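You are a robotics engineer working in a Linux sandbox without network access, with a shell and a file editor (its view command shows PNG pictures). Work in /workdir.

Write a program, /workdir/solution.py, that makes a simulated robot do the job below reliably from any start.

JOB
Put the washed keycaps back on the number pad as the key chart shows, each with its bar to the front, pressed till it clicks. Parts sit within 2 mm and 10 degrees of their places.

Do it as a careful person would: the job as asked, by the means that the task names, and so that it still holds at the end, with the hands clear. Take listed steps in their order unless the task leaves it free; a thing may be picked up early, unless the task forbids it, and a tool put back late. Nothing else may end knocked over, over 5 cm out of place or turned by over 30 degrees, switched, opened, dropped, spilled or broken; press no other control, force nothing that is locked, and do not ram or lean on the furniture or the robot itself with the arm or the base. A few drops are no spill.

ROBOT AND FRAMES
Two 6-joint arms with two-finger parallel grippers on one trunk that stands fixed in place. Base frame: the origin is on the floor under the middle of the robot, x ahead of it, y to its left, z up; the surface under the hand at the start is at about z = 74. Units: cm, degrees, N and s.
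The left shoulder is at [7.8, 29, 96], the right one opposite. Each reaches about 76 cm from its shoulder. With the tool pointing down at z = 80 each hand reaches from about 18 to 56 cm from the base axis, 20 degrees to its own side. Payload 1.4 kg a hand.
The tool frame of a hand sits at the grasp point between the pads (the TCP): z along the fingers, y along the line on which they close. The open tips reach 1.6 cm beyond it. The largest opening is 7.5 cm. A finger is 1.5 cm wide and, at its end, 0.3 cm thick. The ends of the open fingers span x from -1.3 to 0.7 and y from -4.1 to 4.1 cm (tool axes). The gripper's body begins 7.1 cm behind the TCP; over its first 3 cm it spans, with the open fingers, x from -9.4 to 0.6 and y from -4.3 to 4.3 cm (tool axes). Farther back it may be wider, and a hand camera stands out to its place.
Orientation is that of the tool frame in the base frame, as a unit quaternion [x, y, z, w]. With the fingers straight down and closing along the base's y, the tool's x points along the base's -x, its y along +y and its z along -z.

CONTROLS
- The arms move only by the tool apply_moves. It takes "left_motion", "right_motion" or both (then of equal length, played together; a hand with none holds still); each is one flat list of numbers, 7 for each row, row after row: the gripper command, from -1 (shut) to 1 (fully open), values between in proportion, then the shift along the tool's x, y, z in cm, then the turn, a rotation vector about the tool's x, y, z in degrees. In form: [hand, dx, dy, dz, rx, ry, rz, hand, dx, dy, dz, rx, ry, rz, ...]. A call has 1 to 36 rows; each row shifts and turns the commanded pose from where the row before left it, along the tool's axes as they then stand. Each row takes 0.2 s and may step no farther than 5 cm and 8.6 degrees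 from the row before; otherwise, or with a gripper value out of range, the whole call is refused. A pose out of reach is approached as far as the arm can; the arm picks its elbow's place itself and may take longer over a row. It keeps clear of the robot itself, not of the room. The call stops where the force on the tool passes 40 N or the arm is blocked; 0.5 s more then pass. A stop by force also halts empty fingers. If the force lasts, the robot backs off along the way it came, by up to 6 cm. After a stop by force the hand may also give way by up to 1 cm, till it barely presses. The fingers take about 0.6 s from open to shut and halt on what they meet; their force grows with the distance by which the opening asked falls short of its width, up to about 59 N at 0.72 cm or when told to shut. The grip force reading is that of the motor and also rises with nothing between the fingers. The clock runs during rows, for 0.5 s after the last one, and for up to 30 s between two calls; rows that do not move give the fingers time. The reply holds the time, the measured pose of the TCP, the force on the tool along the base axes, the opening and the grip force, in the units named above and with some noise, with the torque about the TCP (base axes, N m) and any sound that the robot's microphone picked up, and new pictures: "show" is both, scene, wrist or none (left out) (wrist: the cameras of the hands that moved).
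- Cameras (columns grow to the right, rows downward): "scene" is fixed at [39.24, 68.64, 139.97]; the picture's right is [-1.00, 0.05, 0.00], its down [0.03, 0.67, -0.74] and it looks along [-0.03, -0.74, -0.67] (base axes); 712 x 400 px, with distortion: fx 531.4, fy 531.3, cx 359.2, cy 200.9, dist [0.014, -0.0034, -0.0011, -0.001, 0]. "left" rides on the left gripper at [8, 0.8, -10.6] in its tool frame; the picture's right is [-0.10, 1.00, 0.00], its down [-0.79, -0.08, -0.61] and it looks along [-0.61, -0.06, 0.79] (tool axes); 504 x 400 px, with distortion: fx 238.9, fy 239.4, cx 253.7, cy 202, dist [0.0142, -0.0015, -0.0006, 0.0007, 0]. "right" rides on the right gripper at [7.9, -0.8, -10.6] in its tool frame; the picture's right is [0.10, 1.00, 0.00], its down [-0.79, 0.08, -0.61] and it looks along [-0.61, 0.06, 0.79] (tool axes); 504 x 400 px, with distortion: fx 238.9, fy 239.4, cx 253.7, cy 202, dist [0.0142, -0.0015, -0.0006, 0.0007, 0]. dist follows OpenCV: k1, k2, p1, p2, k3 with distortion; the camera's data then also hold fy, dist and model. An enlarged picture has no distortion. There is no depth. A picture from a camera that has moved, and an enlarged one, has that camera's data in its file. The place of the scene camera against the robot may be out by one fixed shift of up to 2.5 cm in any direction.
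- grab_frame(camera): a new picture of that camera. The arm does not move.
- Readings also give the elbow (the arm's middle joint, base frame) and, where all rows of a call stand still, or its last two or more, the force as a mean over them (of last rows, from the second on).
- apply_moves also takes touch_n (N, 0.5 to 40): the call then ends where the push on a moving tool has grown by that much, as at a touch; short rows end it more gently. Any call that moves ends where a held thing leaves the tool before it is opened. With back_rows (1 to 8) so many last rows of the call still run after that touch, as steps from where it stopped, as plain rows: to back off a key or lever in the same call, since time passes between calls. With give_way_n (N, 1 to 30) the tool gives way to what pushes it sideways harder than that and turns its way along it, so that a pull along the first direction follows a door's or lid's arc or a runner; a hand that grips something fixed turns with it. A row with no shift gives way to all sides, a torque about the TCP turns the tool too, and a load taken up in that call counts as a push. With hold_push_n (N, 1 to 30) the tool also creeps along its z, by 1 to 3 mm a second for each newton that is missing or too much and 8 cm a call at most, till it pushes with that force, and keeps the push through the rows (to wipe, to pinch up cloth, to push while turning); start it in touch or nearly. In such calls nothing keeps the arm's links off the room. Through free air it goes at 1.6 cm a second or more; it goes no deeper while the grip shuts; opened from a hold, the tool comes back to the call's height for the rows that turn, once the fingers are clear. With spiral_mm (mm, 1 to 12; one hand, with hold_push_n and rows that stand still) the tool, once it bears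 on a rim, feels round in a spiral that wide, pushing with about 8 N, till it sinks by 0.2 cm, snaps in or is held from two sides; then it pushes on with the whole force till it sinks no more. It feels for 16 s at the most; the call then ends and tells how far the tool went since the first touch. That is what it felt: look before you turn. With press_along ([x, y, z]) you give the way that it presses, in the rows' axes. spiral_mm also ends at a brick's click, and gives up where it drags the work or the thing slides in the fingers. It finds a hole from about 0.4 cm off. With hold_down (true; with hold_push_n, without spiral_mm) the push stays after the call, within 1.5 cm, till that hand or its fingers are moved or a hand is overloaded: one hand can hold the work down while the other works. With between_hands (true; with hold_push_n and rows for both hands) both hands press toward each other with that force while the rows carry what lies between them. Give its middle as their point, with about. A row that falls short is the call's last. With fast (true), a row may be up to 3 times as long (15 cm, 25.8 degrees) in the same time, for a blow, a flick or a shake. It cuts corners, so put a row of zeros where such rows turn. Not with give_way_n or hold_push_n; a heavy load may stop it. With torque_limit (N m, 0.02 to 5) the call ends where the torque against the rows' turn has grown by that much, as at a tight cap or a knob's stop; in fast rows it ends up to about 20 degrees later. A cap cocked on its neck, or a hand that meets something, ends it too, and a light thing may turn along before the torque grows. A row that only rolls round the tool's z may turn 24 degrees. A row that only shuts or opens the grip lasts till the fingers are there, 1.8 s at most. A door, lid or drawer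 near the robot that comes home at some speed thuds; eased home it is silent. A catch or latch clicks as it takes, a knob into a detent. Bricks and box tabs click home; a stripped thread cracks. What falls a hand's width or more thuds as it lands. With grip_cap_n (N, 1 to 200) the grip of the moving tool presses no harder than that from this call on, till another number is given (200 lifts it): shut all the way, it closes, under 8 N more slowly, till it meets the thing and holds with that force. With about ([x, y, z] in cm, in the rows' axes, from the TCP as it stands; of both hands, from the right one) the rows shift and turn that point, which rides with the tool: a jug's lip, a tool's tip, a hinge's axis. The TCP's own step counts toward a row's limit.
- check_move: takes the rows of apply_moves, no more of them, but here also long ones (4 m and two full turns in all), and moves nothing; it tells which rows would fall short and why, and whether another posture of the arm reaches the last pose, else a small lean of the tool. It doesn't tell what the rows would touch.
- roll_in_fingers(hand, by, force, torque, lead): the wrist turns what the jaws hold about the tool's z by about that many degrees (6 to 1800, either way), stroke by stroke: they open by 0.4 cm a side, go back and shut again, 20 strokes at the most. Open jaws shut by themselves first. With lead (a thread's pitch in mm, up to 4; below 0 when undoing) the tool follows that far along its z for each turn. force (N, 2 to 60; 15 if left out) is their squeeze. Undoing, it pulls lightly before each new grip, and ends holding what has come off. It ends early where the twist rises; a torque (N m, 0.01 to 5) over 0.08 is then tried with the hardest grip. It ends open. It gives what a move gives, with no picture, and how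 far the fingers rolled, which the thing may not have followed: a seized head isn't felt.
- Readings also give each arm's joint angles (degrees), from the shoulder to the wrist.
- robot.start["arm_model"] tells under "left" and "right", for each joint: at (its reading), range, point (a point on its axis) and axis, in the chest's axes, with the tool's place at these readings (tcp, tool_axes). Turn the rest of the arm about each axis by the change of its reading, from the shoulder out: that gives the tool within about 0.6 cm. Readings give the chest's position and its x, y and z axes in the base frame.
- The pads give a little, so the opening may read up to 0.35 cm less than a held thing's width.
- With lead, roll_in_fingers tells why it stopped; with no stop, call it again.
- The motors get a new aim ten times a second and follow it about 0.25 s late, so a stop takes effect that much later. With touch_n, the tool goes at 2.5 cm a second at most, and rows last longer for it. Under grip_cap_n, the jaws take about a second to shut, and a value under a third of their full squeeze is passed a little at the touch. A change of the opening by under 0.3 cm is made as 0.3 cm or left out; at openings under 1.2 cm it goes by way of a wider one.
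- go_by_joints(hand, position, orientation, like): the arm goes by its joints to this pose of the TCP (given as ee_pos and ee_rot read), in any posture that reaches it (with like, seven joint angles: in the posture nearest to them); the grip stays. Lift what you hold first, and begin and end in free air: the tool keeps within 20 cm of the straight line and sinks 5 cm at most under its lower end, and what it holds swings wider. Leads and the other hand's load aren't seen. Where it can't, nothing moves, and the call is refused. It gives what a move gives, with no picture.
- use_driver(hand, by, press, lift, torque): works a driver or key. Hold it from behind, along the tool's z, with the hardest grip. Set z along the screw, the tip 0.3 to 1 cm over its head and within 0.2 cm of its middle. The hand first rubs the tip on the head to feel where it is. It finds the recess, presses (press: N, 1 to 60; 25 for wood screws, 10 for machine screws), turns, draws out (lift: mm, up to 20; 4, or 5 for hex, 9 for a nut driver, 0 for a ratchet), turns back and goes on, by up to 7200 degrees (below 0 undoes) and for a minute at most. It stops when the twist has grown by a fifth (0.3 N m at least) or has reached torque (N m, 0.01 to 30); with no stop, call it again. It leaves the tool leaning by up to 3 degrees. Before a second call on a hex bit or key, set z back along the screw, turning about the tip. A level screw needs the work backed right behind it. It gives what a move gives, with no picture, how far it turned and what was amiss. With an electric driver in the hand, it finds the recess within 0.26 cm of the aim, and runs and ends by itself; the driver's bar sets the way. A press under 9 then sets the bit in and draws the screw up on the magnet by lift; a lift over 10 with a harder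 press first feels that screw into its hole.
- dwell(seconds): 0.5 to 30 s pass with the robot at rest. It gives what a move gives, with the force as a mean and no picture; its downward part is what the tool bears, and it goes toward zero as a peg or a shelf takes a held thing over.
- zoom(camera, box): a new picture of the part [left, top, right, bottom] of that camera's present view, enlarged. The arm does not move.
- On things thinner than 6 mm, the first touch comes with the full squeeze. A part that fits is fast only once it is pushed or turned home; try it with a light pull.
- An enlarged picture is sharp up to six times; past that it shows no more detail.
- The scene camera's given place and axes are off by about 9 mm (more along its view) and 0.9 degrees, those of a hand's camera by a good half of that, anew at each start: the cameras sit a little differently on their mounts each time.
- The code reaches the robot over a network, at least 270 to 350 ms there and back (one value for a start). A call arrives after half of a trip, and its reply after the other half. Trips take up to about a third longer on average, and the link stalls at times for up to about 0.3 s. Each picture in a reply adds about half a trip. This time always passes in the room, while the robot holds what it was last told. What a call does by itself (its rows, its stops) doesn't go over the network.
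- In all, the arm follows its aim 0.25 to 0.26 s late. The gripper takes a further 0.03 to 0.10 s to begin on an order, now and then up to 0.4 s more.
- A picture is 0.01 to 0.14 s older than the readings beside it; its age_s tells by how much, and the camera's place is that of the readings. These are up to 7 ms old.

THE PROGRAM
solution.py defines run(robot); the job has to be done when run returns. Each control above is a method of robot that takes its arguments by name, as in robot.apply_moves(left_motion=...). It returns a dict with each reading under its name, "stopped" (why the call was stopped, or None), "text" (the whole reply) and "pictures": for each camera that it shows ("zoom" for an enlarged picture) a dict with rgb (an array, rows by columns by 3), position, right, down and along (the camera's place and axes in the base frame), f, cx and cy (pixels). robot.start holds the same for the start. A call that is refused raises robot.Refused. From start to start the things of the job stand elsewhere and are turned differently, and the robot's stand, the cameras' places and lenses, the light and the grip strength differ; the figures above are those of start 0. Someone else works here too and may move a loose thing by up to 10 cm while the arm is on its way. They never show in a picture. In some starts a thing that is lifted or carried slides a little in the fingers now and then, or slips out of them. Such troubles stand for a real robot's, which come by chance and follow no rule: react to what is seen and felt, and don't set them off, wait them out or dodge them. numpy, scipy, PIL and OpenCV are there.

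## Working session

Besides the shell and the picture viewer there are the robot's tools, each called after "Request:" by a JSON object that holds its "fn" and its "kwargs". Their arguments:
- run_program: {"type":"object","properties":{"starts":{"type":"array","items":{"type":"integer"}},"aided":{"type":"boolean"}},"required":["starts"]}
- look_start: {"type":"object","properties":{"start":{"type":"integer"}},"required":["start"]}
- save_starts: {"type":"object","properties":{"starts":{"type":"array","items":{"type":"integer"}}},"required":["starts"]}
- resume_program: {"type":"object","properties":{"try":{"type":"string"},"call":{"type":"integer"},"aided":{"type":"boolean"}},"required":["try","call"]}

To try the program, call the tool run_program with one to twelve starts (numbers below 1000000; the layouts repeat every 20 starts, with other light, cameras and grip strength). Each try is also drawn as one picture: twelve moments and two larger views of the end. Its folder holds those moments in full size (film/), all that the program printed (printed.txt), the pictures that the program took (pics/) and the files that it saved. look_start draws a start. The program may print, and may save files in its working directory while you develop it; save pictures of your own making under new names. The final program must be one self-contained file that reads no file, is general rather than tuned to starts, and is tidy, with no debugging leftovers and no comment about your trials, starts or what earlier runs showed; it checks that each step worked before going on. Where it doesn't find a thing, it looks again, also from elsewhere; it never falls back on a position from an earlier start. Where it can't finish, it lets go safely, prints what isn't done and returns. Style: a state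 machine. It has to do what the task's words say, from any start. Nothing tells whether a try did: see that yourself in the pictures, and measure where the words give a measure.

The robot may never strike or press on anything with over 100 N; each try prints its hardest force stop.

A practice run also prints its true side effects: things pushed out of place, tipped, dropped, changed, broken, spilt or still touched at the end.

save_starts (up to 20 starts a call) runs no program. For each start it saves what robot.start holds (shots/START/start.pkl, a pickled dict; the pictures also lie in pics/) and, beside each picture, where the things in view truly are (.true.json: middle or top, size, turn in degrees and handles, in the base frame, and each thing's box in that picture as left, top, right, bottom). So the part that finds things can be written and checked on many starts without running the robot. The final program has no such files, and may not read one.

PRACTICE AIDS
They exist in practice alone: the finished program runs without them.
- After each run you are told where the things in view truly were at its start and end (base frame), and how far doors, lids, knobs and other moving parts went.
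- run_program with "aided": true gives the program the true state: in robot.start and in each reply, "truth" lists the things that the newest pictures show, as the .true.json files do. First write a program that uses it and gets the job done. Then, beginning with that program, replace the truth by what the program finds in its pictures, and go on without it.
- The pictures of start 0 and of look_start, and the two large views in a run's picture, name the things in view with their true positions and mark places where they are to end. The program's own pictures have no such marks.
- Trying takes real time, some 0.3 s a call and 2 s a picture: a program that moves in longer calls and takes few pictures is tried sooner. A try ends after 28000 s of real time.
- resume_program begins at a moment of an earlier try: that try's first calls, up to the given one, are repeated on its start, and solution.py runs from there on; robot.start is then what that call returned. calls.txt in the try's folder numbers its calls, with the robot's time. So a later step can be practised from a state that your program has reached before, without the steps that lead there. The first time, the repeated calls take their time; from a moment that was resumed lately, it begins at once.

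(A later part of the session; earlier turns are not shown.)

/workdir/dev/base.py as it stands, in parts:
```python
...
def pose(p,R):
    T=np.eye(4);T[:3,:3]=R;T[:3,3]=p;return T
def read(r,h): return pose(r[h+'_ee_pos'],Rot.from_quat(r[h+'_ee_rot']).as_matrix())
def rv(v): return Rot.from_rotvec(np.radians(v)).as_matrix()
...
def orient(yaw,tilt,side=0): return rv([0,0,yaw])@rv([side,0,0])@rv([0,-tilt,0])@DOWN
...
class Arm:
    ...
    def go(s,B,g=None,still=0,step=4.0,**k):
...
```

View /workdir/v/m.png

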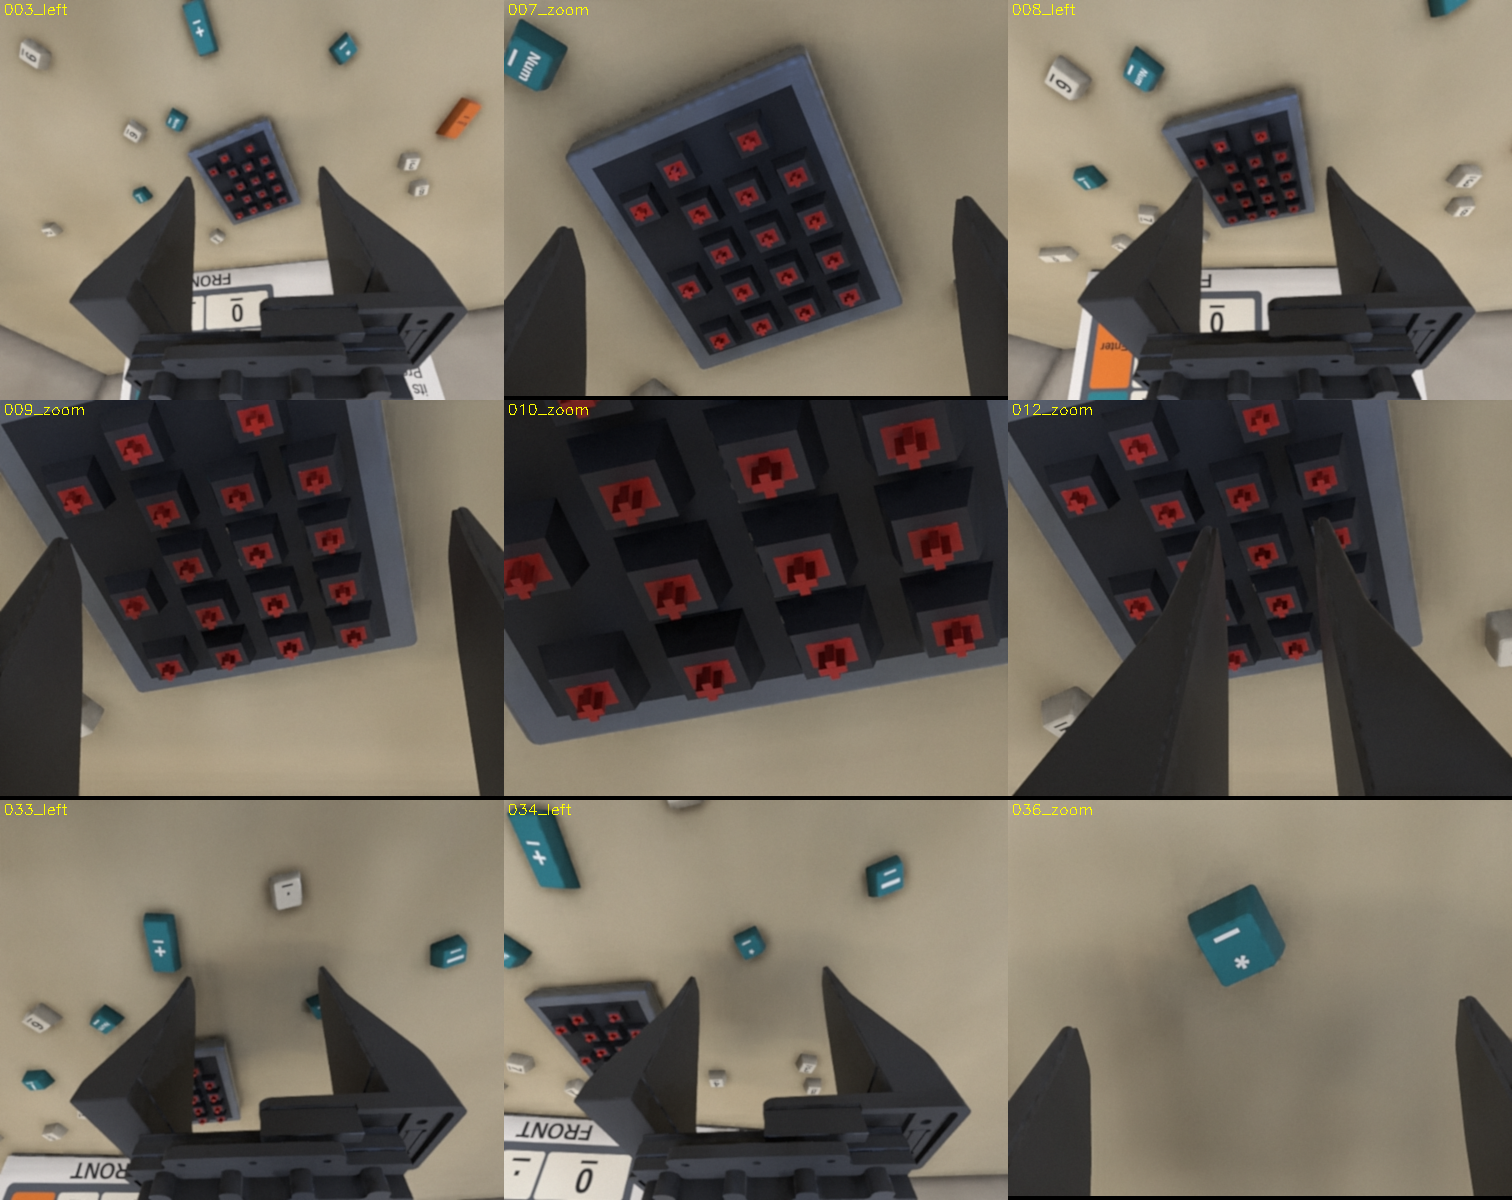

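```bash
cd /workdir && cat > dev/kin.py <<'E'
class Chain:
    """Closed-form kinematics of one arm: azimuth, shoulder, elbow, wrist pitch, wrist yaw, roll."""

    def __init__(self, start, hand):
        model = start['arm_model'][hand]
        keep = [0, 1, 3, 4, 5, 6]
        origin, axes = np.array(start['chest position']), np.array(start['chest axes']).T
        point = np.array(model['point'])[keep] @ axes.T + origin
        axis = np.array(model['axis'])[keep] @ axes.T
        tool = pose(axes @ model['tcp'] + origin, Rot.from_matrix(axes @ np.array(model['tool_axes']).T).as_matrix())
        wrist = point[5] + axis[5] * ((point[4] - point[5]) @ axis[5])
        side = axis[1]
        ahead = np.cross(side, [0, 0, 1])
        flat = lambda p: np.array([(p - point[0]) @ ahead, p[2]])
        self.base = point[0][:2]
        self.shoulder = flat(point[1])
        self.links = [np.linalg.norm(flat(a) - flat(b)) for a, b in zip(point[1:4], [point[2], point[3], wrist])]
        self.wrist = tool[:3, :3].T @ (wrist - tool[:3, 3])
        signs = np.sign([axis[0][2], 1, 1, 1, axis[4] @ np.cross(tool[:3, 2], side), axis[5] @ tool[:3, 2]])
        self.signs = signs
        self.zero = self.angles(tool) - signs * np.array(model['at'])[keep]
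        self.limits = np.sort(np.array(model['range'])[keep] * signs[:, None] + self.zero[:, None], axis=1)

    def angles(self, T):
        """Joint angles (degrees) for tool poses; NaN where the arm is too short."""
        R, p = T[..., :3, :3], T[..., :3, 3]
        w = p + R @ self.wrist
        dx, dy = w[..., 0] - self.base[0], w[..., 1] - self.base[1]
        az = np.arctan2(dy, dx)
        c, s = np.cos(az), np.sin(az)
        local = lambda v: (v[..., 0] * c + v[..., 1] * s, v[..., 1] * c - v[..., 0] * s, v[..., 2])
        zu, zn, zz = local(R[..., 2])
        yaw = np.arcsin(np.clip(zn, -1, 1))
        pitch = np.arctan2(zu, zz) % (2 * np.pi)
        roll = np.arctan2(local(R[..., 0])[1], local(R[..., 1])[1])
        l1, l2, l3 = self.links
        r = np.hypot(dx, dy) - self.shoulder[0] - l3 * np.sin(pitch)
        h = w[..., 2] - self.shoulder[1] - l3 * np.cos(pitch)
        bend = (r * r + h * h - l1 * l1 - l2 * l2) / (2 * l1 * l2)
        elbow = np.arccos(np.where(np.abs(bend) <= 1, bend, np.nan))
        shoulder = np.arctan2(r, h) - np.arctan2(l2 * np.sin(elbow), l1 + l2 * np.cos(elbow))
        return np.degrees(np.stack([az, shoulder, elbow, pitch - shoulder - elbow, yaw, roll], -1))

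    def tool(self, q):
        lean = np.radians(np.cumsum(q[1:4]))
        r = self.shoulder[0] + np.sin(lean) @ self.links
        h = self.shoulder[1] + np.cos(lean) @ self.links
        R = Rot.from_euler('ZYXZ'[:3], [q[0], np.degrees(lean[2]), -q[4]], degrees=True).as_matrix() @ rv([0, 0, q[5]])
        az = np.radians(q[0])
        w = np.array([self.base[0] + r * np.cos(az), self.base[1] + r * np.sin(az), h])
        return pose(w - R @ self.wrist, R)
E
cat > /tmp/t.py <<'E'
exec(open('dev/base.py').read());exec(open('dev/kin.py').read())
st=pickle.load(open('shots/0/start.pkl','rb'))
log=pickle.load(open('runs/002_start0/log.pkl','rb'))
for h in ['left','right']:
    c=Chain(st,h);print(c.base,c.shoulder,c.links,c.wrist,c.signs,c.zero);print(c.limits.T)
    for r in [st]+log:
        if h+'_ee_pos' in r:
            T=read(r,h);q=c.angles(T);qr=np.array(r[h+'_joint angles'])[[0,1,3,4,5,6]]*c.signs+c.zero
            print(q,q-qr,np.abs(c.tool(q)-T).max().round(5))
for s in range(1,20,4):
    st=pickle.load(open(f'shots/{s}/start.pkl','rb'));c=Chain(st,'left');print(c.base,c.shoulder,c.links,c.wrist,c.zero,st['pictures']['left']['f'],st['pictures']['scene']['f'])
c=Chain(st,'left')
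print('max reach by yaw(rows) and tilt(cols), elbow>=15')
tl=[-40,-30,-20,-10,0,10,20,25,30,35,40,45]
print('    ',tl)
for yaw in [0,15,30,45,60,75,90,105,120,135]:
    row=[]
    for t in tl:
        rr=np.arange(10,80,.25);T=np.tile(np.eye(4),(len(rr),1,1));T[:,:3,:3]=orient(yaw,t);T[:,:3,3]=np.c_[6+rr,30+0*rr,0*rr+74.5]-orient(yaw,t)@[0,0,1.5]
        q=c.angles(T);ok=((q>c.limits[:,0]+3)&(q<c.limits[:,1]-3)).all(1)&(q[:,2]>15)
        row.append(f'{rr[ok].min():.0f}-{rr[ok].max():.0f}' if ok.any() else '  -  ')
    print(yaw,*row)
E
python3 /tmp/t.py
```

```text
[ 6.002 29.998] [ 2.   95.98] [np.float64(26.401310108538667), np.float64(25.221666666096002), np.float64(7.406249138011651)] [ -4.401   0.001 -16.624] [-1.  1.  1.  1.  1. -1.] [ -0.024  -0.012 -13.756  13.762 -90.002   0.007]
[[-173.024  -88.012  -11.756  -74.238  -88.002 -117.993]
 [ 147.976  117.988  161.244  101.762   87.998  118.007]]
[-28.384  11.166  71.564  96.527  -0.901 -28.047] [ 0.039  0.077 -0.181  0.165 -0.099 -0.054] 0.0
[-30.216  46.625  47.101  85.524  -0.697 -10.882] [ 0.008 -0.064  0.156 -0.138  0.005 -0.089] 0.0
[-30.221  46.647  47.042  85.453  -0.657 -10.887] [ 0.003 -0.041  0.098 -0.109 -0.055 -0.094] 0.0
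[-30.221  46.647  47.042  85.453  -0.657 -10.887] [ 0.003 -0.041  0.098 -0.109 -0.055 -0.094] 0.0
[-30.761  49.202  59.017  61.668   2.787 -20.146] [ 0.063  0.013  0.073 -0.094 -0.011 -0.053] 0.0
[-30.806  49.238  59.084  61.512   3.223 -20.38 ] [ 0.018 -0.051  0.04  -0.05   0.125  0.013] 0.0
[-27.873  38.229  86.25   56.606   0.599 -26.962] [ 0.051  0.041 -0.094  0.044  0.001  0.031] 0.0
[-17.474  39.519  81.093  58.433   0.781 -17.468] [ 0.05   0.031 -0.051  0.071 -0.017  0.025] 0.0
[  5.978 -30.002] [ 2.003 95.98 ] [np.float64(26.40290952323728), np.float64(25.227358193290392), np.float64(7.393441189266191)] [ -4.396  -0.006 -16.63 ] [ 1.  1.  1.  1. -1.  1.] [ -0.027  -0.018 -13.726  13.747  90.004  -0.002]
[[-148.027  -88.018  -11.726  -74.253  -87.996 -118.002]
 [ 172.973  117.982  161.274  101.747   88.004  117.998]]
[32.767 18.292 74.018 86.892 -0.24  32.536] [-0.006 -0.091  0.044  0.045 -0.043 -0.062] 0.0
[-9.582  4.314 90.626 85.285 -0.735 -9.466] [ 0.045  0.032 -0.048  0.038  0.061  0.036] 0.0
[-9.601  4.318 90.622 85.285 -0.735 -9.485] [ 0.026  0.036 -0.052  0.038  0.061  0.017] 0.0
[-9.605  4.297 90.645 85.283 -0.735 -9.489] [ 0.022  0.014 -0.029  0.036  0.061  0.013] 0.0
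[-9.605  4.297 90.645 85.283 -0.735 -9.489] [ 0.022  0.014 -0.029  0.036  0.061  0.013] 0.0
[-9.608  4.277 90.689 85.259 -0.735 -9.492] [ 0.019 -0.005 -0.085  0.012  0.061  0.01 ] 0.0
[-9.663  4.227 90.743 85.274 -0.622 -9.547] [-0.036  0.044 -0.131  0.027  0.074 -0.045] 0.0
[-9.663  4.227 90.743 85.274 -0.622 -9.547] [-0.036  0.044 -0.131  0.027  0.074 -0.045] 0.0
[ 6.002 30.008] [ 2.002 96.   ] [np.float64(26.401717219285153), np.float64(25.22923469667001), np.float64(7.394857548516346)] [ -4.4     0.001 -16.636] [ -0.03   -0.018 -13.722  13.742 -90.002  -0.003] 238.9 531.4
[ 6.012 29.998] [ 2.003 96.02 ] [np.float64(26.402781639630504), np.float64(25.227289257737063), np.float64(7.399221322969149)] [ -4.398  -0.007 -16.623] [ -0.027  -0.02  -13.727  13.747 -90.001  -0.006] 238.9 531.4
[ 6.032 29.998] [ 2.003 96.   ] [np.float64(26.398165039541578), np.float64(25.226880614048707), np.float64(7.3994332261279405)] [ -4.402   0.002 -16.631] [ -0.022  -0.007 -13.762  13.769 -89.999   0.001] 238.9 531.4
[ 6.022 29.998] [ 2.002 96.   ] [np.float64(26.394828212915005), np.float64(25.226482832275664), np.float64(7.397651886301362)] [ -4.394  -0.005 -16.633] [ -0.032  -0.008 -13.752  13.757 -90.005  -0.001] 238.9 531.4
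[ 6.012 29.978] [ 2.004 96.   ] [np.float64(26.401317787668), np.float64(25.221929906039154), np.float64(7.391429669576955)] [ -4.407   0.005 -16.631] [ -0.017  -0.    -13.747  13.751 -89.996   0.004] 238.9 531.4
max reach by yaw(rows) and tilt(cols), elbow>=15
     [-40, -30, -20, -10, 0, 10, 20, 25, 30, 35, 40, 45]
0 10-29 10-34 10-40 10-44 10-48 11-53 16-58 18-60 20-62 23-64 25-66 27-68
15 10-29 10-34 10-40 10-44 10-49 11-53 16-57 18-60 20-62 22-64 24-66 26-68
30 10-31 10-36 10-41 10-45 10-49 11-53 15-57 17-59 19-61 20-62 22-64 24-66
45 10-34 10-38 10-43 10-46 10-50 11-53 14-56 15-58 16-59 18-61 18-62 18-64
60 10-38 10-42 10-46 10-48 10-50 11-53 13-55 13-56 14-57 13-58 11-59 12-60
75 10-44 10-46 10-48 10-50 10-52 11-53 12-54 11-54 10-55 11-55 14-55 17-56
90 10-49 10-50 10-52 10-52 10-53 11-53 10-53 10-52 13-52 18-52 23-52 30-51
105 10-55 10-55 10-55 10-54 11-54 11-53 12-52 24-51 40-50   -     -     -  
120 10-60 10-60 10-58 13-57 12-46 11-12   -     -     -     -     -     -  
135 10-33 15-30 17-26 16-20   -     -     -     -     -     -     -     -  
```

```bash
cd /workdir && cat dev/base.py dev/kin.py > solution.py; cat >> solution.py <<'E'
def box(pic,P,z):
    d=np.array(P)-pic['position'];w=d@pic['along']
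    u=pic['cx']+pic['f']*(d@pic['right'])/w;v=pic['cy']+pic['f']*(d@pic['down'])/w
    H,W=pic['rgb'].shape[:2];w,h=W/z,H/z
    u=np.clip(u,w/2,W-w/2);v=np.clip(v,h/2,H-h/2)
    return [int(u-w/2),int(v-h/2),int(u+w/2),int(v+h/2)]
def run(robot):
    log=[]
    L=Arm(robot,'left');R=Arm(robot,'right');c=Chain(robot.start,'left')
    R.go(pose([30,-35,96],orient(0,0)),show='none')
    L.go(pose([49,5,80],orient(-10,18)),show='none')
    q0=c.angles(L.cmd);off=0
    seq=[0]+[1]*10+[-1]*20+[1]*14
    for i,s in enumerate(seq):
        off+=s*0.25
        qc=q0+off*np.array([1,1,-1.5,1,1,1])
        r=L.go(c.tool(qc),show='none')
        e=dict(kind='step',qc=qc,r=r)
        if i%2==0: e['z']=robot.zoom(camera='left',box=[152,110,352,269])['pictures']['zoom']
        log.append(e)
    for g in [1,0,-0.5,-1]:
        r=L.go(pose([42,35,84],orient(0,0)),g=g,still=3,show='wrist')
        T=read(r,'left')
        for side in ([-1,1] if g>=0 else [0]):
            log.append(dict(kind='finger',r=r,z=robot.zoom(camera='left',box=box(r['pictures']['left'],(T@[0,side*(g+1)*1.875,0.5,1])[:3],6))['pictures']['zoom']))
    log.append(dict(kind='fs',r=r,z=robot.zoom(camera='scene',box=box(robot.start['pictures']['scene'],T[:3,3],6))['pictures']['zoom']))
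    for P,yaw,tilt in [([40.3,17.8,74.5],0,0),([40.3,17.8,74.5],60,20),([40.3,17.8,74.5],-60,-20),([50.9,27,74.5],0,20),([53.9,22.4,74.5],-10,25),([48.5,5,75],-60,5),([48.5,5,75],30,20)]:
        Rr=orient(yaw,tilt)
        r=L.go(pose(np.array(P)+[0,0,4],Rr),g=1,show='wrist')
        log.append(dict(kind='cap',r=r,P=P,z=robot.zoom(camera='left',box=box(r['pictures']['left'],P,6))['pictures']['zoom']))
        if P[2]==75: log.append(dict(kind='pad',r=r,P=P,z=robot.zoom(camera='left',box=box(r['pictures']['left'],P,2.2))['pictures']['zoom']))
    pickle.dump(log,open('log.pkl','wb'))
    print('\n'*300)
E
```

```text
(no output)
```

Request:
{"fn": "run_program", "kwargs": {"starts": [13]}}

```text
start 13: the program ran to its end; ended at 98 s after 97 calls; force stops 0; side effects: none; picture: runs/003_start13/film.png
truly, at the start (base frame, cm): number pad middle [48.5, 0.0, 74.7], turned -90.0 degrees; lock keycap middle [36.1, -4.9, 74.5], turned -94.0 degrees; slash keycap middle [35.7, -20.4, 74.5], turned -66.0 degrees; star keycap middle [56.6, 7.1, 74.5], turned -86.0 degrees; minus keycap middle [51.7, 26.7, 74.5], turned -82.0 degrees; seven keycap middle [36.5, -13.3, 74.5], turned 29.0 degrees; eight keycap middle [51.0, 22.1, 74.5], turned -76.0 degrees; nine keycap middle [43.4, -15.9, 74.5], turned -174.0 degrees; plus keycap middle [37.7, -0.5, 74.5], turned -128.0 degrees; four keycap middle [48.2, 17.5, 74.5], turned -104.0 degrees; five keycap middle [54.4, -18.2, 74.5], turned -133.0 degrees; six keycap middle [45.3, -8.9, 74.5], turned -61.0 degrees; one keycap middle [48.0, -14.6, 74.5], turned -48.0 degrees; two keycap middle [48.9, -19.3, 74.5], turned -110.0 degrees; three keycap middle [56.4, 23.4, 74.5], turned -78.0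 degrees; enter keycap middle [39.1, 12.6, 74.5], turned -158.0 degrees
truly, at the end (base frame, cm): number pad middle [48.5, 0.0, 74.7], turned -90.0 degrees; lock keycap middle [36.1, -4.9, 74.5], turned -94.0 degrees; slash keycap middle [35.7, -20.4, 74.5], turned -66.0 degrees; star keycap middle [56.6, 7.1, 74.5], turned -86.0 degrees; minus keycap middle [51.7, 26.7, 74.5], turned -82.0 degrees; seven keycap middle [36.5, -13.3, 74.5], turned 29.0 degrees; eight keycap middle [51.0, 22.1, 74.5], turned -76.0 degrees; nine keycap middle [43.4, -15.9, 74.5], turned -174.0 degrees; plus keycap middle [37.7, -0.5, 74.5], turned -128.0 degrees; four keycap middle [48.2, 17.5, 74.5], turned -104.0 degrees; five keycap middle [54.4, -18.2, 74.5], turned -133.0 degrees; six keycap middle [45.3, -8.9, 74.5], turned -61.0 degrees; one keycap middle [48.0, -14.6, 74.5], turned -48.0 degrees; two keycap middle [48.9, -19.3, 74.5], turned -110.0 degrees; three keycap middle [56.4, 23.4, 74.5], turned -78.0 degrees; enter keycap middle [39.1, 12.6, 74.5], turned -158.0 degrees
0.5, 95.8, 19.6]
left t 59.1 cmd [49.356  5.505 79.913] err [-0.056 -0.405  0.467] [-0.681 -0.442 -0.041] F [-3.1, 1.7, 0.6] op 7.5 None q [30.4, 51.6, 0.0, 70.0, 40.9, 96.5, 19.5]
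left t 60.6 cmd [49.531  5.76  79.871] err [-0.001 -0.4    0.539] [-1.091 -0.532  0.213] F [-0.2, 0.2, 0.6] op 7.5 None q [30.0, 51.7, 0.0, 69.9, 41.0, 96.5, 19.4]
left t 61.6 cmd [49.705  6.016 79.828] err [-0.145 -0.376  0.492] [-0.647 -0.566  0.262] F [-3.4, 2.1, 0.1] op 7.5 None q [29.9, 52.0, 0.0, 69.6, 41.3, 97.1, 19.2]
left t 65.2 cmd [42. 35. 84.] err [-0.28 -0.09 -0.75] [0.229 0.573 0.344] F [-1.0, 0.7, -0.4] op 7.5 None q [-6.9, 36.1, 0.0, 91.3, 53.2, 90.3, -6.6]
left t 68.2 cmd [42. 35. 84.] err [-0.25 -0.09 -0.73] [0.229 0.573 0.229] F [-0.9, -0.1, -1.0] op 3.8 None q [-6.8, 36.1, 0.0, 91.2, 53.2, 90.3, -6.7]
left t 71.2 cmd [42. 35. 84.] err [-0.23 -0.08 -0.71] [0.229 0.458 0.229] F [0.0, -0.4, -1.1] op 1.9 None q [-6.9, 36.0, 0.0, 91.2, 53.2, 90.3, -6.6]
left t 73.7 cmd [42. 35. 84.] err [-0.23 -0.09 -0.68] [0.229 0.458 0.115] F [1.0, -0.1, -0.3] op 0.0 None q [-6.9, 36.0, 0.0, 91.2, 53.2, 90.3, -6.8]
left t 76.7 cmd [40.3 17.8 78.5] err [-0.41  0.26  0.34] [ 0.229  0.344 -0.344] F [-2.5, 1.2, 0.5] op 7.5 None q [17.3, 40.0, 0.0, 95.9, 44.6, 90.0, 17.0]
left t 79.8 cmd [40.3 17.8 78.5] err [ 0.23 -0.07 -0.31] [-0.293  0.191 -0.363] F [2.0, -1.1, -1.1] op 7.5 None q [21.8, 32.4, 0.0, 109.4, 35.1, 109.4, 80.8]
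left t 84.5 cmd [40.3 17.8 78.5] err [ 0.18 -0.11  0.23] [-0.592 -0.869  0.864] F [-2.7, 1.8, 0.3] op 7.5 None q [27.6, 55.2, 0.0, 74.2, 66.7, 100.2, -30.0]
left t 87.8 cmd [50.9 27.  78.5] err [-0.28  0.06 -0.49] [ 0.723  1.245 -0.803] F [0.7, 0.3, 0.1] op 7.5 None q [4.1, 42.3, 0.0, 93.5, 25.5, 91.8, 3.0]
left t 89.7 cmd [53.9 22.4 78.5] err [-0.07  0.27  0.75] [ 0.379 -0.178  0.806] F [0.9, 0.5, 0.7] op 7.5 None q [8.8, 43.4, 0.0, 89.5, 21.9, 90.1, -0.6]
left t 92.6 cmd [48.5  5.  79. ] err [ 0.31 -0.06  0.74] [-0.458 -0.944  0.479] F [-2.2, 2.3, -0.8] op 7.5 None q [32.0, 65.8, 0.0, 44.2, 64.5, 87.8, -27.5]
left t 97.0 cmd [48.5  5.  79. ] err [ 0.    0.12 -0.68] [-0.134  0.67  -0.226] F [4.1, -2.0, -0.8] op 7.5 None q [31.8, 55.1, 0.0, 68.0, 47.6, 107.0, 60.1]
```

```bash
cd /workdir && cat > /tmp/t.py <<'E'
exec(open('dev/base.py').read());exec(open('dev/kin.py').read())
st=pickle.load(open('shots/13/start.pkl','rb'));c=Chain(st,'left')
log=pickle.load(open('runs/003_start13/log.pkl','rb'))
np.set_printoptions(precision=2)
q0=log[0]['qc']
for e in log:
    if e['kind']=='step':
        q=c.angles(read(e['r'],'left'));qr=np.array(e['r']['left_joint angles'])[[0,1,3,4,5,6]]*c.signs+c.zero
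        print('%.2f'%(e['qc']-q0)[0],qr-q0,qr-e['qc'])
ims=[e['z']['rgb'] for e in log if e['kind']!='step']
T=[]
for i in ims:
    t=np.zeros((400,504,3),np.uint8);x0=max(0,(i.shape[1]-504)//2);i=i[:400,x0:x0+504];t[:i.shape[0],:i.shape[1]]=i;T.append(t)
while len(T)%4:T.append(T[0]*0)
cv2.imwrite('v/m.png',np.vstack([np.hstack(T[i:i+4]) for i in range(0,len(T),4)])[...,::-1])
E
python3 /tmp/t.py
```

```text
0.00 [-0.25 -0.86  0.6   0.68 -0.64 -0.55] [-0.25 -0.86  0.6   0.68 -0.64 -0.55]
0.25 [ 0.05 -0.76  0.5   0.58 -0.44 -0.25] [-0.2  -1.01  0.87  0.33 -0.69 -0.5 ]
0.50 [ 0.15 -0.36 -0.1   0.58  0.06 -0.05] [-0.35 -0.86  0.65  0.08 -0.44 -0.55]
0.75 [ 0.55 -0.26 -0.2   0.68  0.16  0.35] [-0.2  -1.01  0.92 -0.07 -0.59 -0.4 ]
1.00 [ 0.75  0.44 -1.5   1.18  0.56  0.55] [-0.25 -0.56 -0.    0.18 -0.44 -0.45]
1.25 [ 0.85  0.44 -1.7   1.08  0.86  0.75] [-0.4  -0.81  0.17 -0.17 -0.39 -0.5 ]
1.50 [ 1.15  0.54 -1.7   1.18  1.16  1.05] [-0.35 -0.96  0.55 -0.32 -0.34 -0.45]
1.75 [ 1.45  0.84 -1.9   1.28  1.06  1.35] [-0.3  -0.91  0.72 -0.47 -0.69 -0.4 ]
2.00 [ 1.85  1.04 -2.1   1.38  1.36  1.75] [-0.15 -0.96  0.9  -0.62 -0.64 -0.25]
2.25 [ 2.05  1.34 -2.4   1.48  1.76  1.95] [-0.2  -0.91  0.97 -0.77 -0.49 -0.3 ]
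2.50 [ 2.35  1.44 -2.7   1.58  1.76  2.25] [-0.15 -1.06  1.05 -0.92 -0.74 -0.25]
2.25 [ 2.25  1.54 -2.8   1.68  1.76  2.25] [-0.   -0.71  0.57 -0.57 -0.49 -0.  ]
2.00 [ 2.05  1.44 -2.8   1.68  1.76  2.25] [ 0.05 -0.56  0.2  -0.32 -0.24  0.25]
1.75 [ 2.05  1.44 -2.8   1.88  1.76  2.15] [ 0.3  -0.31 -0.18  0.13  0.01  0.4 ]
1.50 [ 1.75  1.44 -2.7   1.88  1.66  1.95] [ 0.25 -0.06 -0.45  0.38  0.16  0.45]
1.25 [ 1.55  1.34 -2.1   1.38  1.56  1.65] [ 0.3   0.09 -0.23  0.13  0.31  0.4 ]
1.00 [ 1.35  1.34 -2.1   1.38  1.36  1.45] [ 0.35  0.34 -0.6   0.38  0.36  0.45]
0.75 [ 1.05  1.24 -2.    1.38  1.16  1.25] [ 0.3   0.49 -0.88  0.63  0.41  0.5 ]
0.50 [ 0.85  1.24 -1.1   0.88  0.86  1.05] [ 0.35  0.74 -0.35  0.38  0.36  0.55]
0.25 [ 0.35  1.24 -1.1   0.88  0.86  0.65] [ 0.1   0.99 -0.73  0.63  0.61  0.4 ]
0.00 [ 0.15  1.14 -0.7   0.58  0.36  0.35] [ 0.15  1.14 -0.7   0.58  0.36  0.35]
-0.25 [ 0.05  0.94 -0.2   0.28  0.26  0.25] [ 0.3   1.19 -0.58  0.53  0.51  0.5 ]
-0.50 [-0.25  0.84 -0.    0.18 -0.24 -0.05] [ 0.25  1.34 -0.75  0.68  0.26  0.45]
-0.75 [-0.35  0.74 -0.    0.18 -0.44 -0.15] [ 0.4   1.49 -1.13  0.93  0.31  0.6 ]
-1.00 [-0.65  0.14  1.1  -0.62 -0.64 -0.55] [ 0.35  1.14 -0.4   0.38  0.36  0.45]
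-1.25 [-0.95  0.14  1.1  -0.62 -0.84 -0.75] [ 0.3   1.39 -0.78  0.63  0.41  0.5 ]
-1.50 [-1.25  0.04  1.1  -0.72 -0.94 -1.05] [ 0.25  1.54 -1.15  0.78  0.56  0.45]
-1.75 [-1.45 -0.16  1.5  -0.72 -1.54 -1.25] [ 0.3   1.59 -1.13  1.03  0.21  0.5 ]
-2.00 [-1.65 -0.86  2.7  -1.62 -1.64 -1.45] [ 0.35  1.14 -0.3   0.38  0.36  0.55]
-2.25 [-1.95 -1.06  2.8  -1.62 -1.64 -1.75] [ 0.3   1.19 -0.58  0.63  0.61  0.5 ]
-2.50 [-2.15 -1.36  3.   -1.72 -2.14 -2.05] [ 0.35  1.14 -0.75  0.78  0.36  0.45]
-2.25 [-2.05 -1.26  3.   -1.72 -2.04 -1.95] [ 0.2   0.99 -0.38  0.53  0.21  0.3 ]
-2.00 [-2.15 -1.26  3.   -1.72 -2.14 -1.95] [-0.15  0.74 -0.    0.28 -0.14  0.05]
-1.75 [-1.85 -1.26  2.8  -1.62 -2.14 -1.95] [-0.1   0.49  0.17  0.13 -0.39 -0.2 ]
-1.50 [-1.75 -1.26  2.7  -1.62 -1.84 -1.85] [-0.25  0.24  0.45 -0.12 -0.34 -0.35]
-1.25 [-1.55 -1.16  2.   -1.42 -1.44 -1.65] [-0.3   0.09  0.12 -0.17 -0.19 -0.4 ]
-1.00 [-1.25 -1.16  2.   -1.42 -1.44 -1.35] [-0.25 -0.16  0.5  -0.42 -0.44 -0.35]
-0.75 [-0.95 -1.06  1.6  -1.02 -1.34 -1.05] [-0.2  -0.31  0.47 -0.27 -0.59 -0.3 ]
-0.50 [-0.75 -1.06  1.3  -1.02 -1.14 -0.85] [-0.25 -0.56  0.55 -0.52 -0.64 -0.35]
-0.25 [-0.55 -0.96  0.7  -0.72 -0.94 -0.55] [-0.3  -0.71  0.32 -0.47 -0.69 -0.3 ]
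0.00 [-0.25 -0.76  0.2  -0.22 -0.44 -0.15] [-0.25 -0.76  0.2  -0.22 -0.44 -0.15]
0.25 [-0.05 -0.56 -0.1  -0.22 -0.44  0.05] [-0.3  -0.81  0.27 -0.47 -0.69 -0.2 ]
0.50 [ 0.15 -0.26 -0.5   0.18  0.26  0.15] [-0.35 -0.76  0.25 -0.32 -0.24 -0.35]
0.75 [ 0.55 -0.16 -0.6   0.28  0.26  0.25] [-0.2  -0.91  0.52 -0.47 -0.49 -0.5 ]
1.00 [ 0.65  0.14 -0.9   0.58  0.86  0.45] [-0.35 -0.86  0.6  -0.42 -0.14 -0.55]
```

View /workdir/v/m.png

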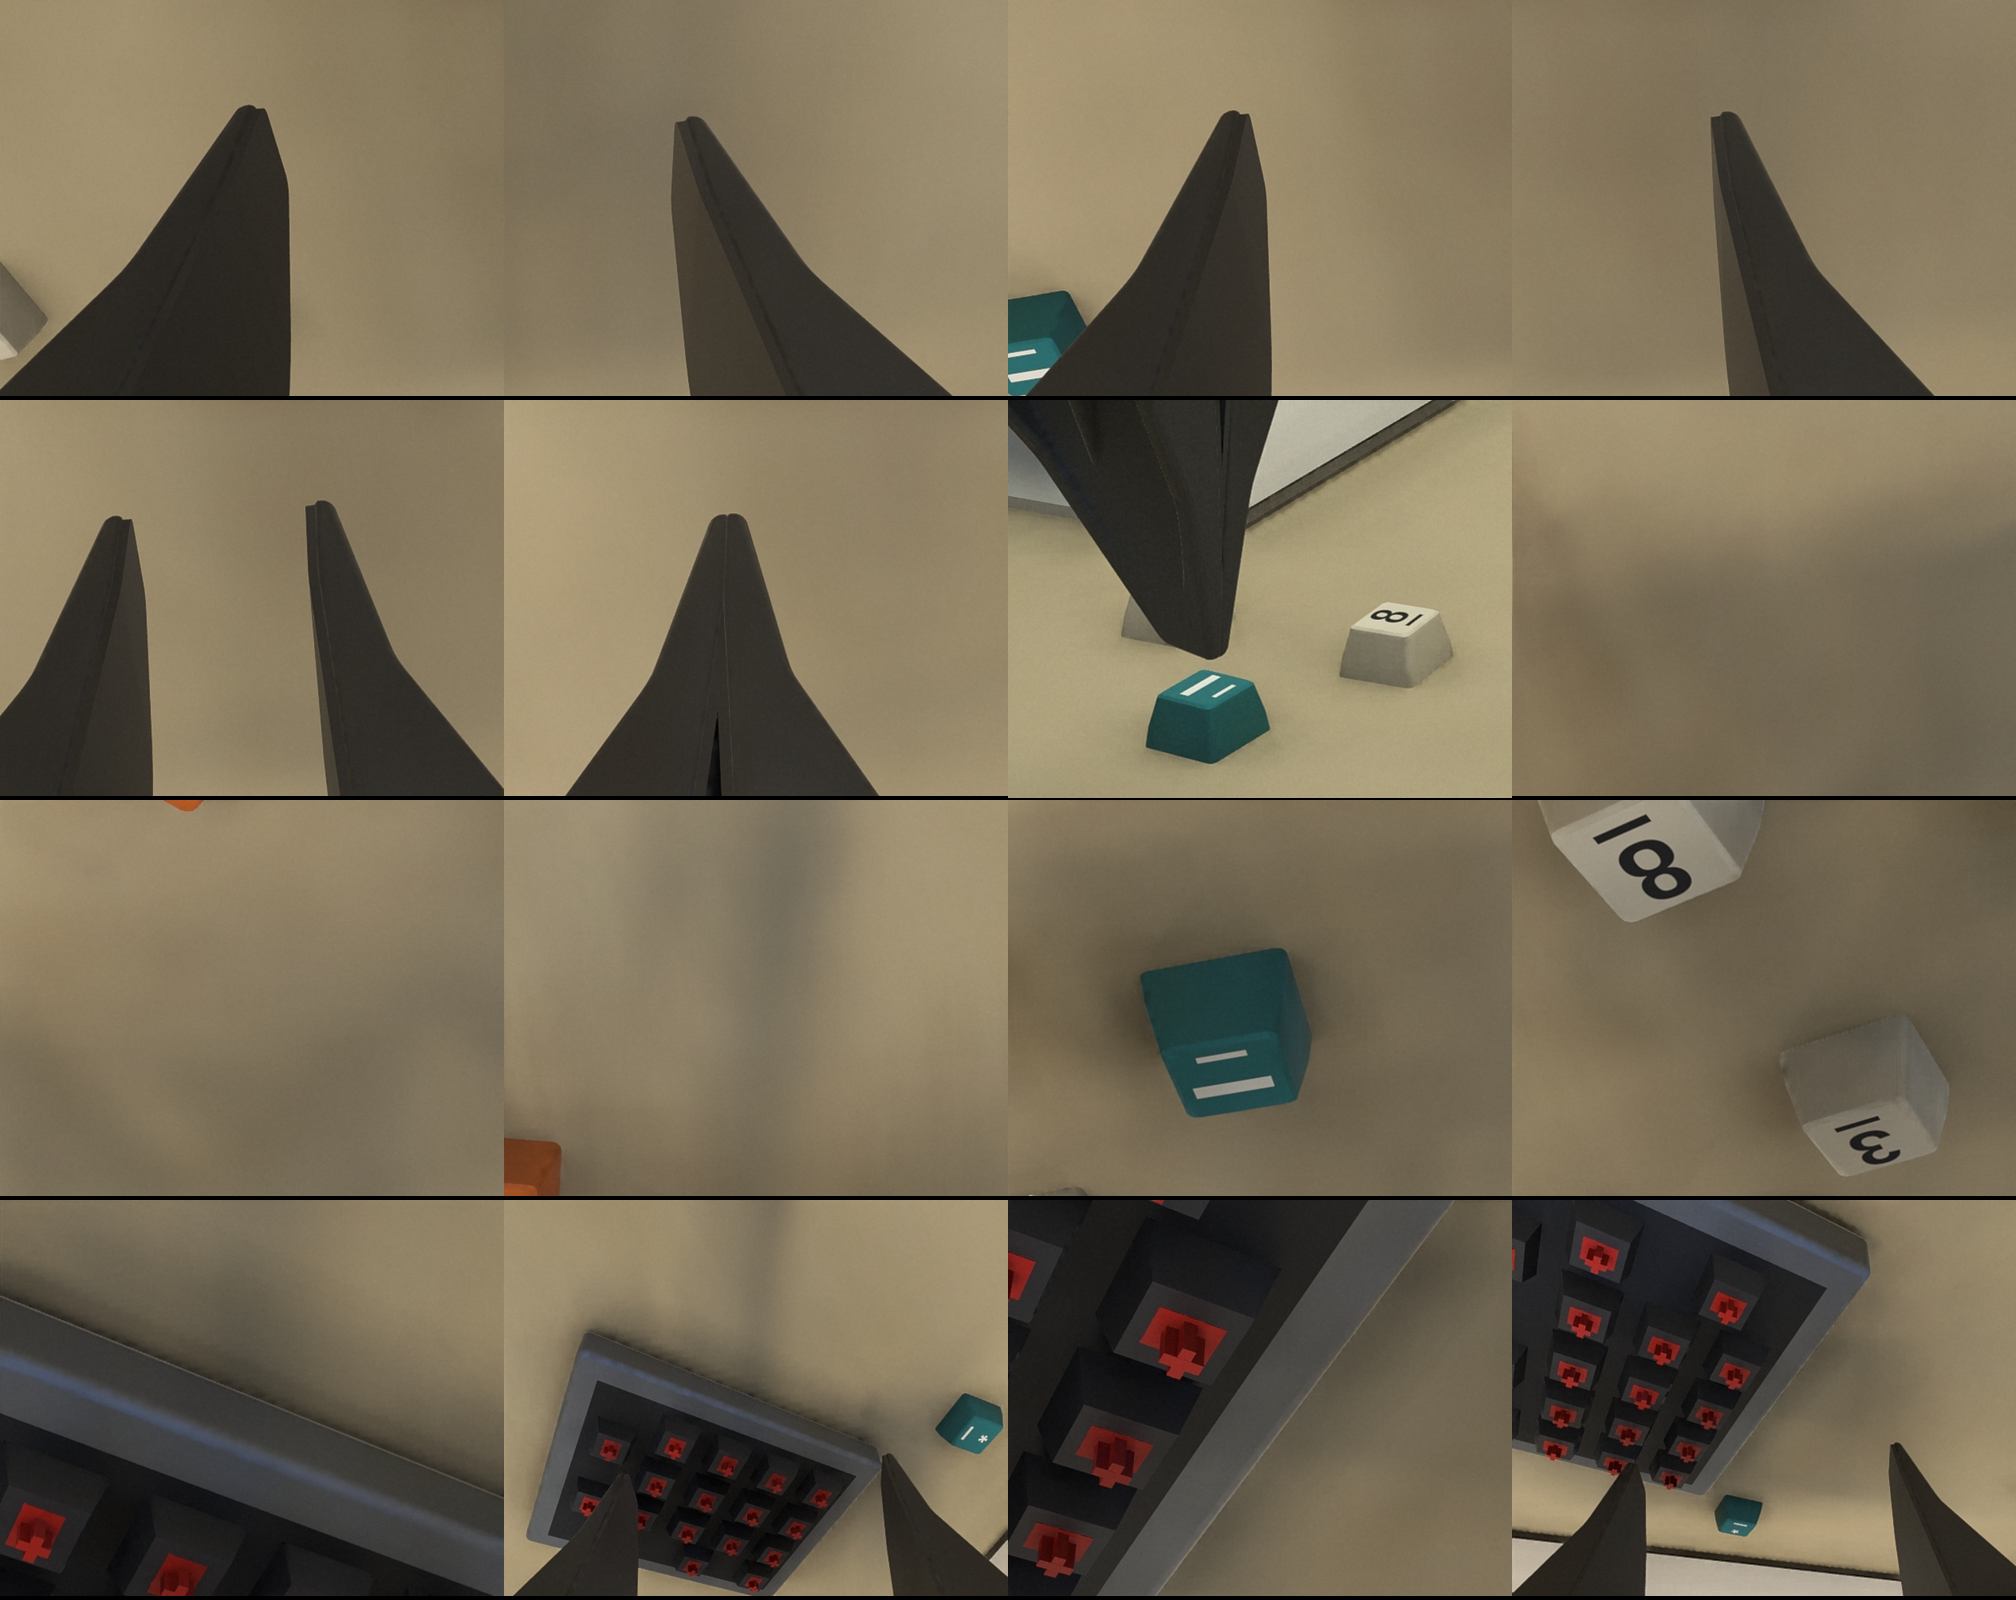

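```bash
cd /workdir && cat >> dev/base.py <<'E'
def box(pic,P,z):
    d=np.array(P)-pic['position'];w=d@pic['along']
    u=pic['cx']+pic['f']*(d@pic['right'])/w;v=pic['cy']+pic['f']*(d@pic['down'])/w
    H,W=pic['rgb'].shape[:2];w,h=W/z,H/z
    u=np.clip(u,w/2,W-w/2);v=np.clip(v,h/2,H-h/2)
    return [int(u-w/2),int(v-h/2),int(u+w/2),int(v+h/2)]
_log=None
def print(*a):
    import builtins
    if os.path.exists('.link'):
        with open('dev.txt','a') as f: builtins.print(*a,file=f)
    else: builtins.print(*a)
E
cat > /tmp/t.py <<'E'
exec(open('dev/base.py').read())
p=pickle.load(open('shots/0/start.pkl','rb'))['pictures']['scene']
def bp(u,v):
    d=p['along']+p['right']*(u-p['cx'])/p['f']+p['down']*(v-p['cy'])/p['f'];return p['position']+d*(74.5-p['position'][2])/d[2]
print(bp(271,150),bp(399,278),bp(315,140.5),bp(381,243))
E
python3 /tmp/t.py
```

```text
[ 53.248 -19.755  74.5  ] [30.462 14.988 74.5  ] [ 44.291 -22.656  74.5  ] [32.725  7.305 74.5  ]
```

```bash
cd /workdir && cat dev/base.py dev/kin.py > solution.py; cat >> solution.py <<'E'
def ok(c,T):
    q=c.angles(T);return np.all((q>c.limits[:,0]+3)&(q<c.limits[:,1]-3)) and q[2]>20
def run(robot):
    log=[]
    A={h:Arm(robot,h) for h in ['left','right']};C={h:Chain(robot.start,h) for h in A}
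    caps={t['name'].split()[0]:(t['centre'],t['yaw']) for t in robot.start['truth'] if 'keycap' in t['name']}
    caps['zero']=([54.5,-21,74.5],None);caps['dot']=([31.8,14.9,74.5],None)
    for h,o,s in [('left','right',1),('right','left',-1)]:
        A[o].go(pose([26,-42*s,96],orient(0,0)),show='none')
        a=A[h];c=C[h]
        for yaw,tilt in [(0,-8),(-55*s,0),(50*s,10)]:
          for n,(P,y) in sorted(caps.items(),key=lambda k:k[1][0][1]):
            if (P[1]>4)!=(s>0):continue
            d=np.array(P[:2])-c.base;az=np.degrees(np.arctan2(d[1],d[0]));u=np.r_[d/np.linalg.norm(d),0]
            best=None
            for t in range(tilt,30,2):
              for back in np.arange(-2,5,1.):
                Rr=orient(az+yaw,t);T=pose(np.array(P)+[0,0,4.5]-back*rv([0,0,yaw])@u,Rr)
                if ok(c,T) and best is None:best=T
            if best is None:continue
            r=a.go(best,show='none')
            pic=robot.grab_frame(camera=h)['pictures'][h]
            log.append(dict(kind='cap',name=n,h=h,P=P,yaw=y,r=r,full=pic,z=robot.zoom(camera=h,box=box(pic,P,4.5))['pictures']['zoom']))
        P=[48.5,5,75]
        for yaw,tilt,back,up in [(0,0,0,4),(-50,0,1,4),(50,10,2,4),(0,20,0,3),(90,0,2,6),(-90,0,2,6),(0,-10,6,9)]:
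            d=np.array(P[:2])-c.base;az=np.degrees(np.arctan2(d[1],d[0]));u=np.r_[d/np.linalg.norm(d),0]
            for more in range(12):
                T=pose(np.array(P)+[0,0,up]-(back+more)*u,orient(az+yaw,tilt))
                if ok(c,T):break
            r=a.go(T,show='wrist');pic=r['pictures'][h]
            for z in (2,3.5):
                log.append(dict(kind='pad',h=h,r=r,full=pic,z=robot.zoom(camera=h,box=box(pic,P,z))['pictures']['zoom']))
        a.go(pose([30,20*s,92],orient(0,0)),show='none')
    pickle.dump(log,open('log.pkl','wb'))
E
```

```text
(no output)
```

Request:
{"fn": "run_program", "kwargs": {"starts": [0], "aided": true}}

```text
start 0: the program ran to its end; ended at 214 s after 199 calls; force stops 0; side effects: none; picture: runs/004_start0/film.png
truly, at the start (base frame, cm): number pad middle [48.5, 5.0, 74.7], turned -90.0 degrees; lock keycap middle [39.6, 0.9, 74.5], turned -57.0 degrees; slash keycap middle [45.7, -8.4, 74.5], turned -91.0 degrees; star keycap middle [40.3, 17.8, 74.5], turned -68.0 degrees; minus keycap middle [36.8, 26.2, 74.5], turned -72.0 degrees; seven keycap middle [51.2, -6.4, 74.5], turned -27.0 degrees; eight keycap middle [58.1, 23.3, 74.5], turned -100.0 degrees; nine keycap middle [30.0, -7.2, 74.5], turned -62.0 degrees; plus keycap middle [34.1, 7.1, 74.5], turned -98.0 degrees; four keycap middle [55.6, 12.7, 74.5], turned -93.0 degrees; five keycap middle [54.7, -12.1, 74.5], turned -80.0 degrees; six keycap middle [38.9, -3.8, 74.5], turned -64.0 degrees; one keycap middle [55.8, -3.2, 74.5], turned -73.0 degrees; two keycap middle [45.5, -24.0, 74.5], turned -11.0 degrees; three keycap middle [53.9, 22.4, 74.5], turned -109.0 degrees; enter keycap middle [50.9, 27.0, 74.5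], turned -128.0 degrees
truly, at the end (base frame, cm): number pad middle [48.5, 5.1, 74.7], turned -91.0 degrees; lock keycap middle [39.6, 0.9, 74.5], turned -57.0 degrees; slash keycap middle [45.7, -8.4, 74.5], turned -91.0 degrees; star keycap middle [40.3, 17.8, 74.5], turned -68.0 degrees; minus keycap middle [36.8, 26.2, 74.5], turned -72.0 degrees; seven keycap middle [51.2, -6.4, 74.5], turned -27.0 degrees; eight keycap middle [58.1, 23.3, 74.5], turned -100.0 degrees; nine keycap middle [30.0, -7.2, 74.5], turned -62.0 degrees; plus keycap middle [34.1, 7.1, 74.5], turned -98.0 degrees; four keycap middle [55.6, 12.7, 74.5], turned -93.0 degrees; five keycap middle [54.7, -12.1, 74.5], turned -80.0 degrees; six keycap middle [38.9, -3.8, 74.5], turned -64.0 degrees; one keycap middle [55.8, -3.2, 74.5], turned -73.0 degrees; two keycap middle [45.5, -24.0, 74.5], turned -11.0 degrees; three keycap middle [53.9, 22.4, 74.5], turned -109.0 degrees; enter keycap middle [50.9, 27.0, 74.5], turned -128.0 degrees
```

```bash
cd /workdir; cat >> dev/base.py <<'E'
def sheet(ims,n,out='/workdir/v/m.png',scale=1,labels=None):
    H=max(i.shape[0] for i in ims);W=max(i.shape[1] for i in ims);T=[]
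    for k,i in enumerate(ims):
        t=np.zeros((H,W,3),np.uint8);t[:i.shape[0],:i.shape[1]]=i if i.ndim==3 else i[...,None]
        t=cv2.resize(t,None,fx=scale,fy=scale,interpolation=cv2.INTER_AREA)
        if labels is not None: cv2.putText(t,str(labels[k]),(2,12),0,0.45,(255,255,0),1)
        T.append(t)
    while len(T)%n:T.append(T[0]*0)
    cv2.imwrite(out,np.vstack([np.hstack(T[i:i+n]) for i in range(0,len(T),n)])[...,::-1])
E
cat > /tmp/t.py <<'E'
exec(open('dev/base.py').read())
import glob
log=pickle.load(open(glob.glob('runs/004*/log.pkl')[0],'rb'))
E=[e for e in log if e['kind']=='cap']
sheet([e['z']['rgb'] for e in E],9,scale=0.36,labels=[f"{i} {e['name']}" for i,e in enumerate(E)])
E
python3 /tmp/t.py
```

```text
(no output)
```

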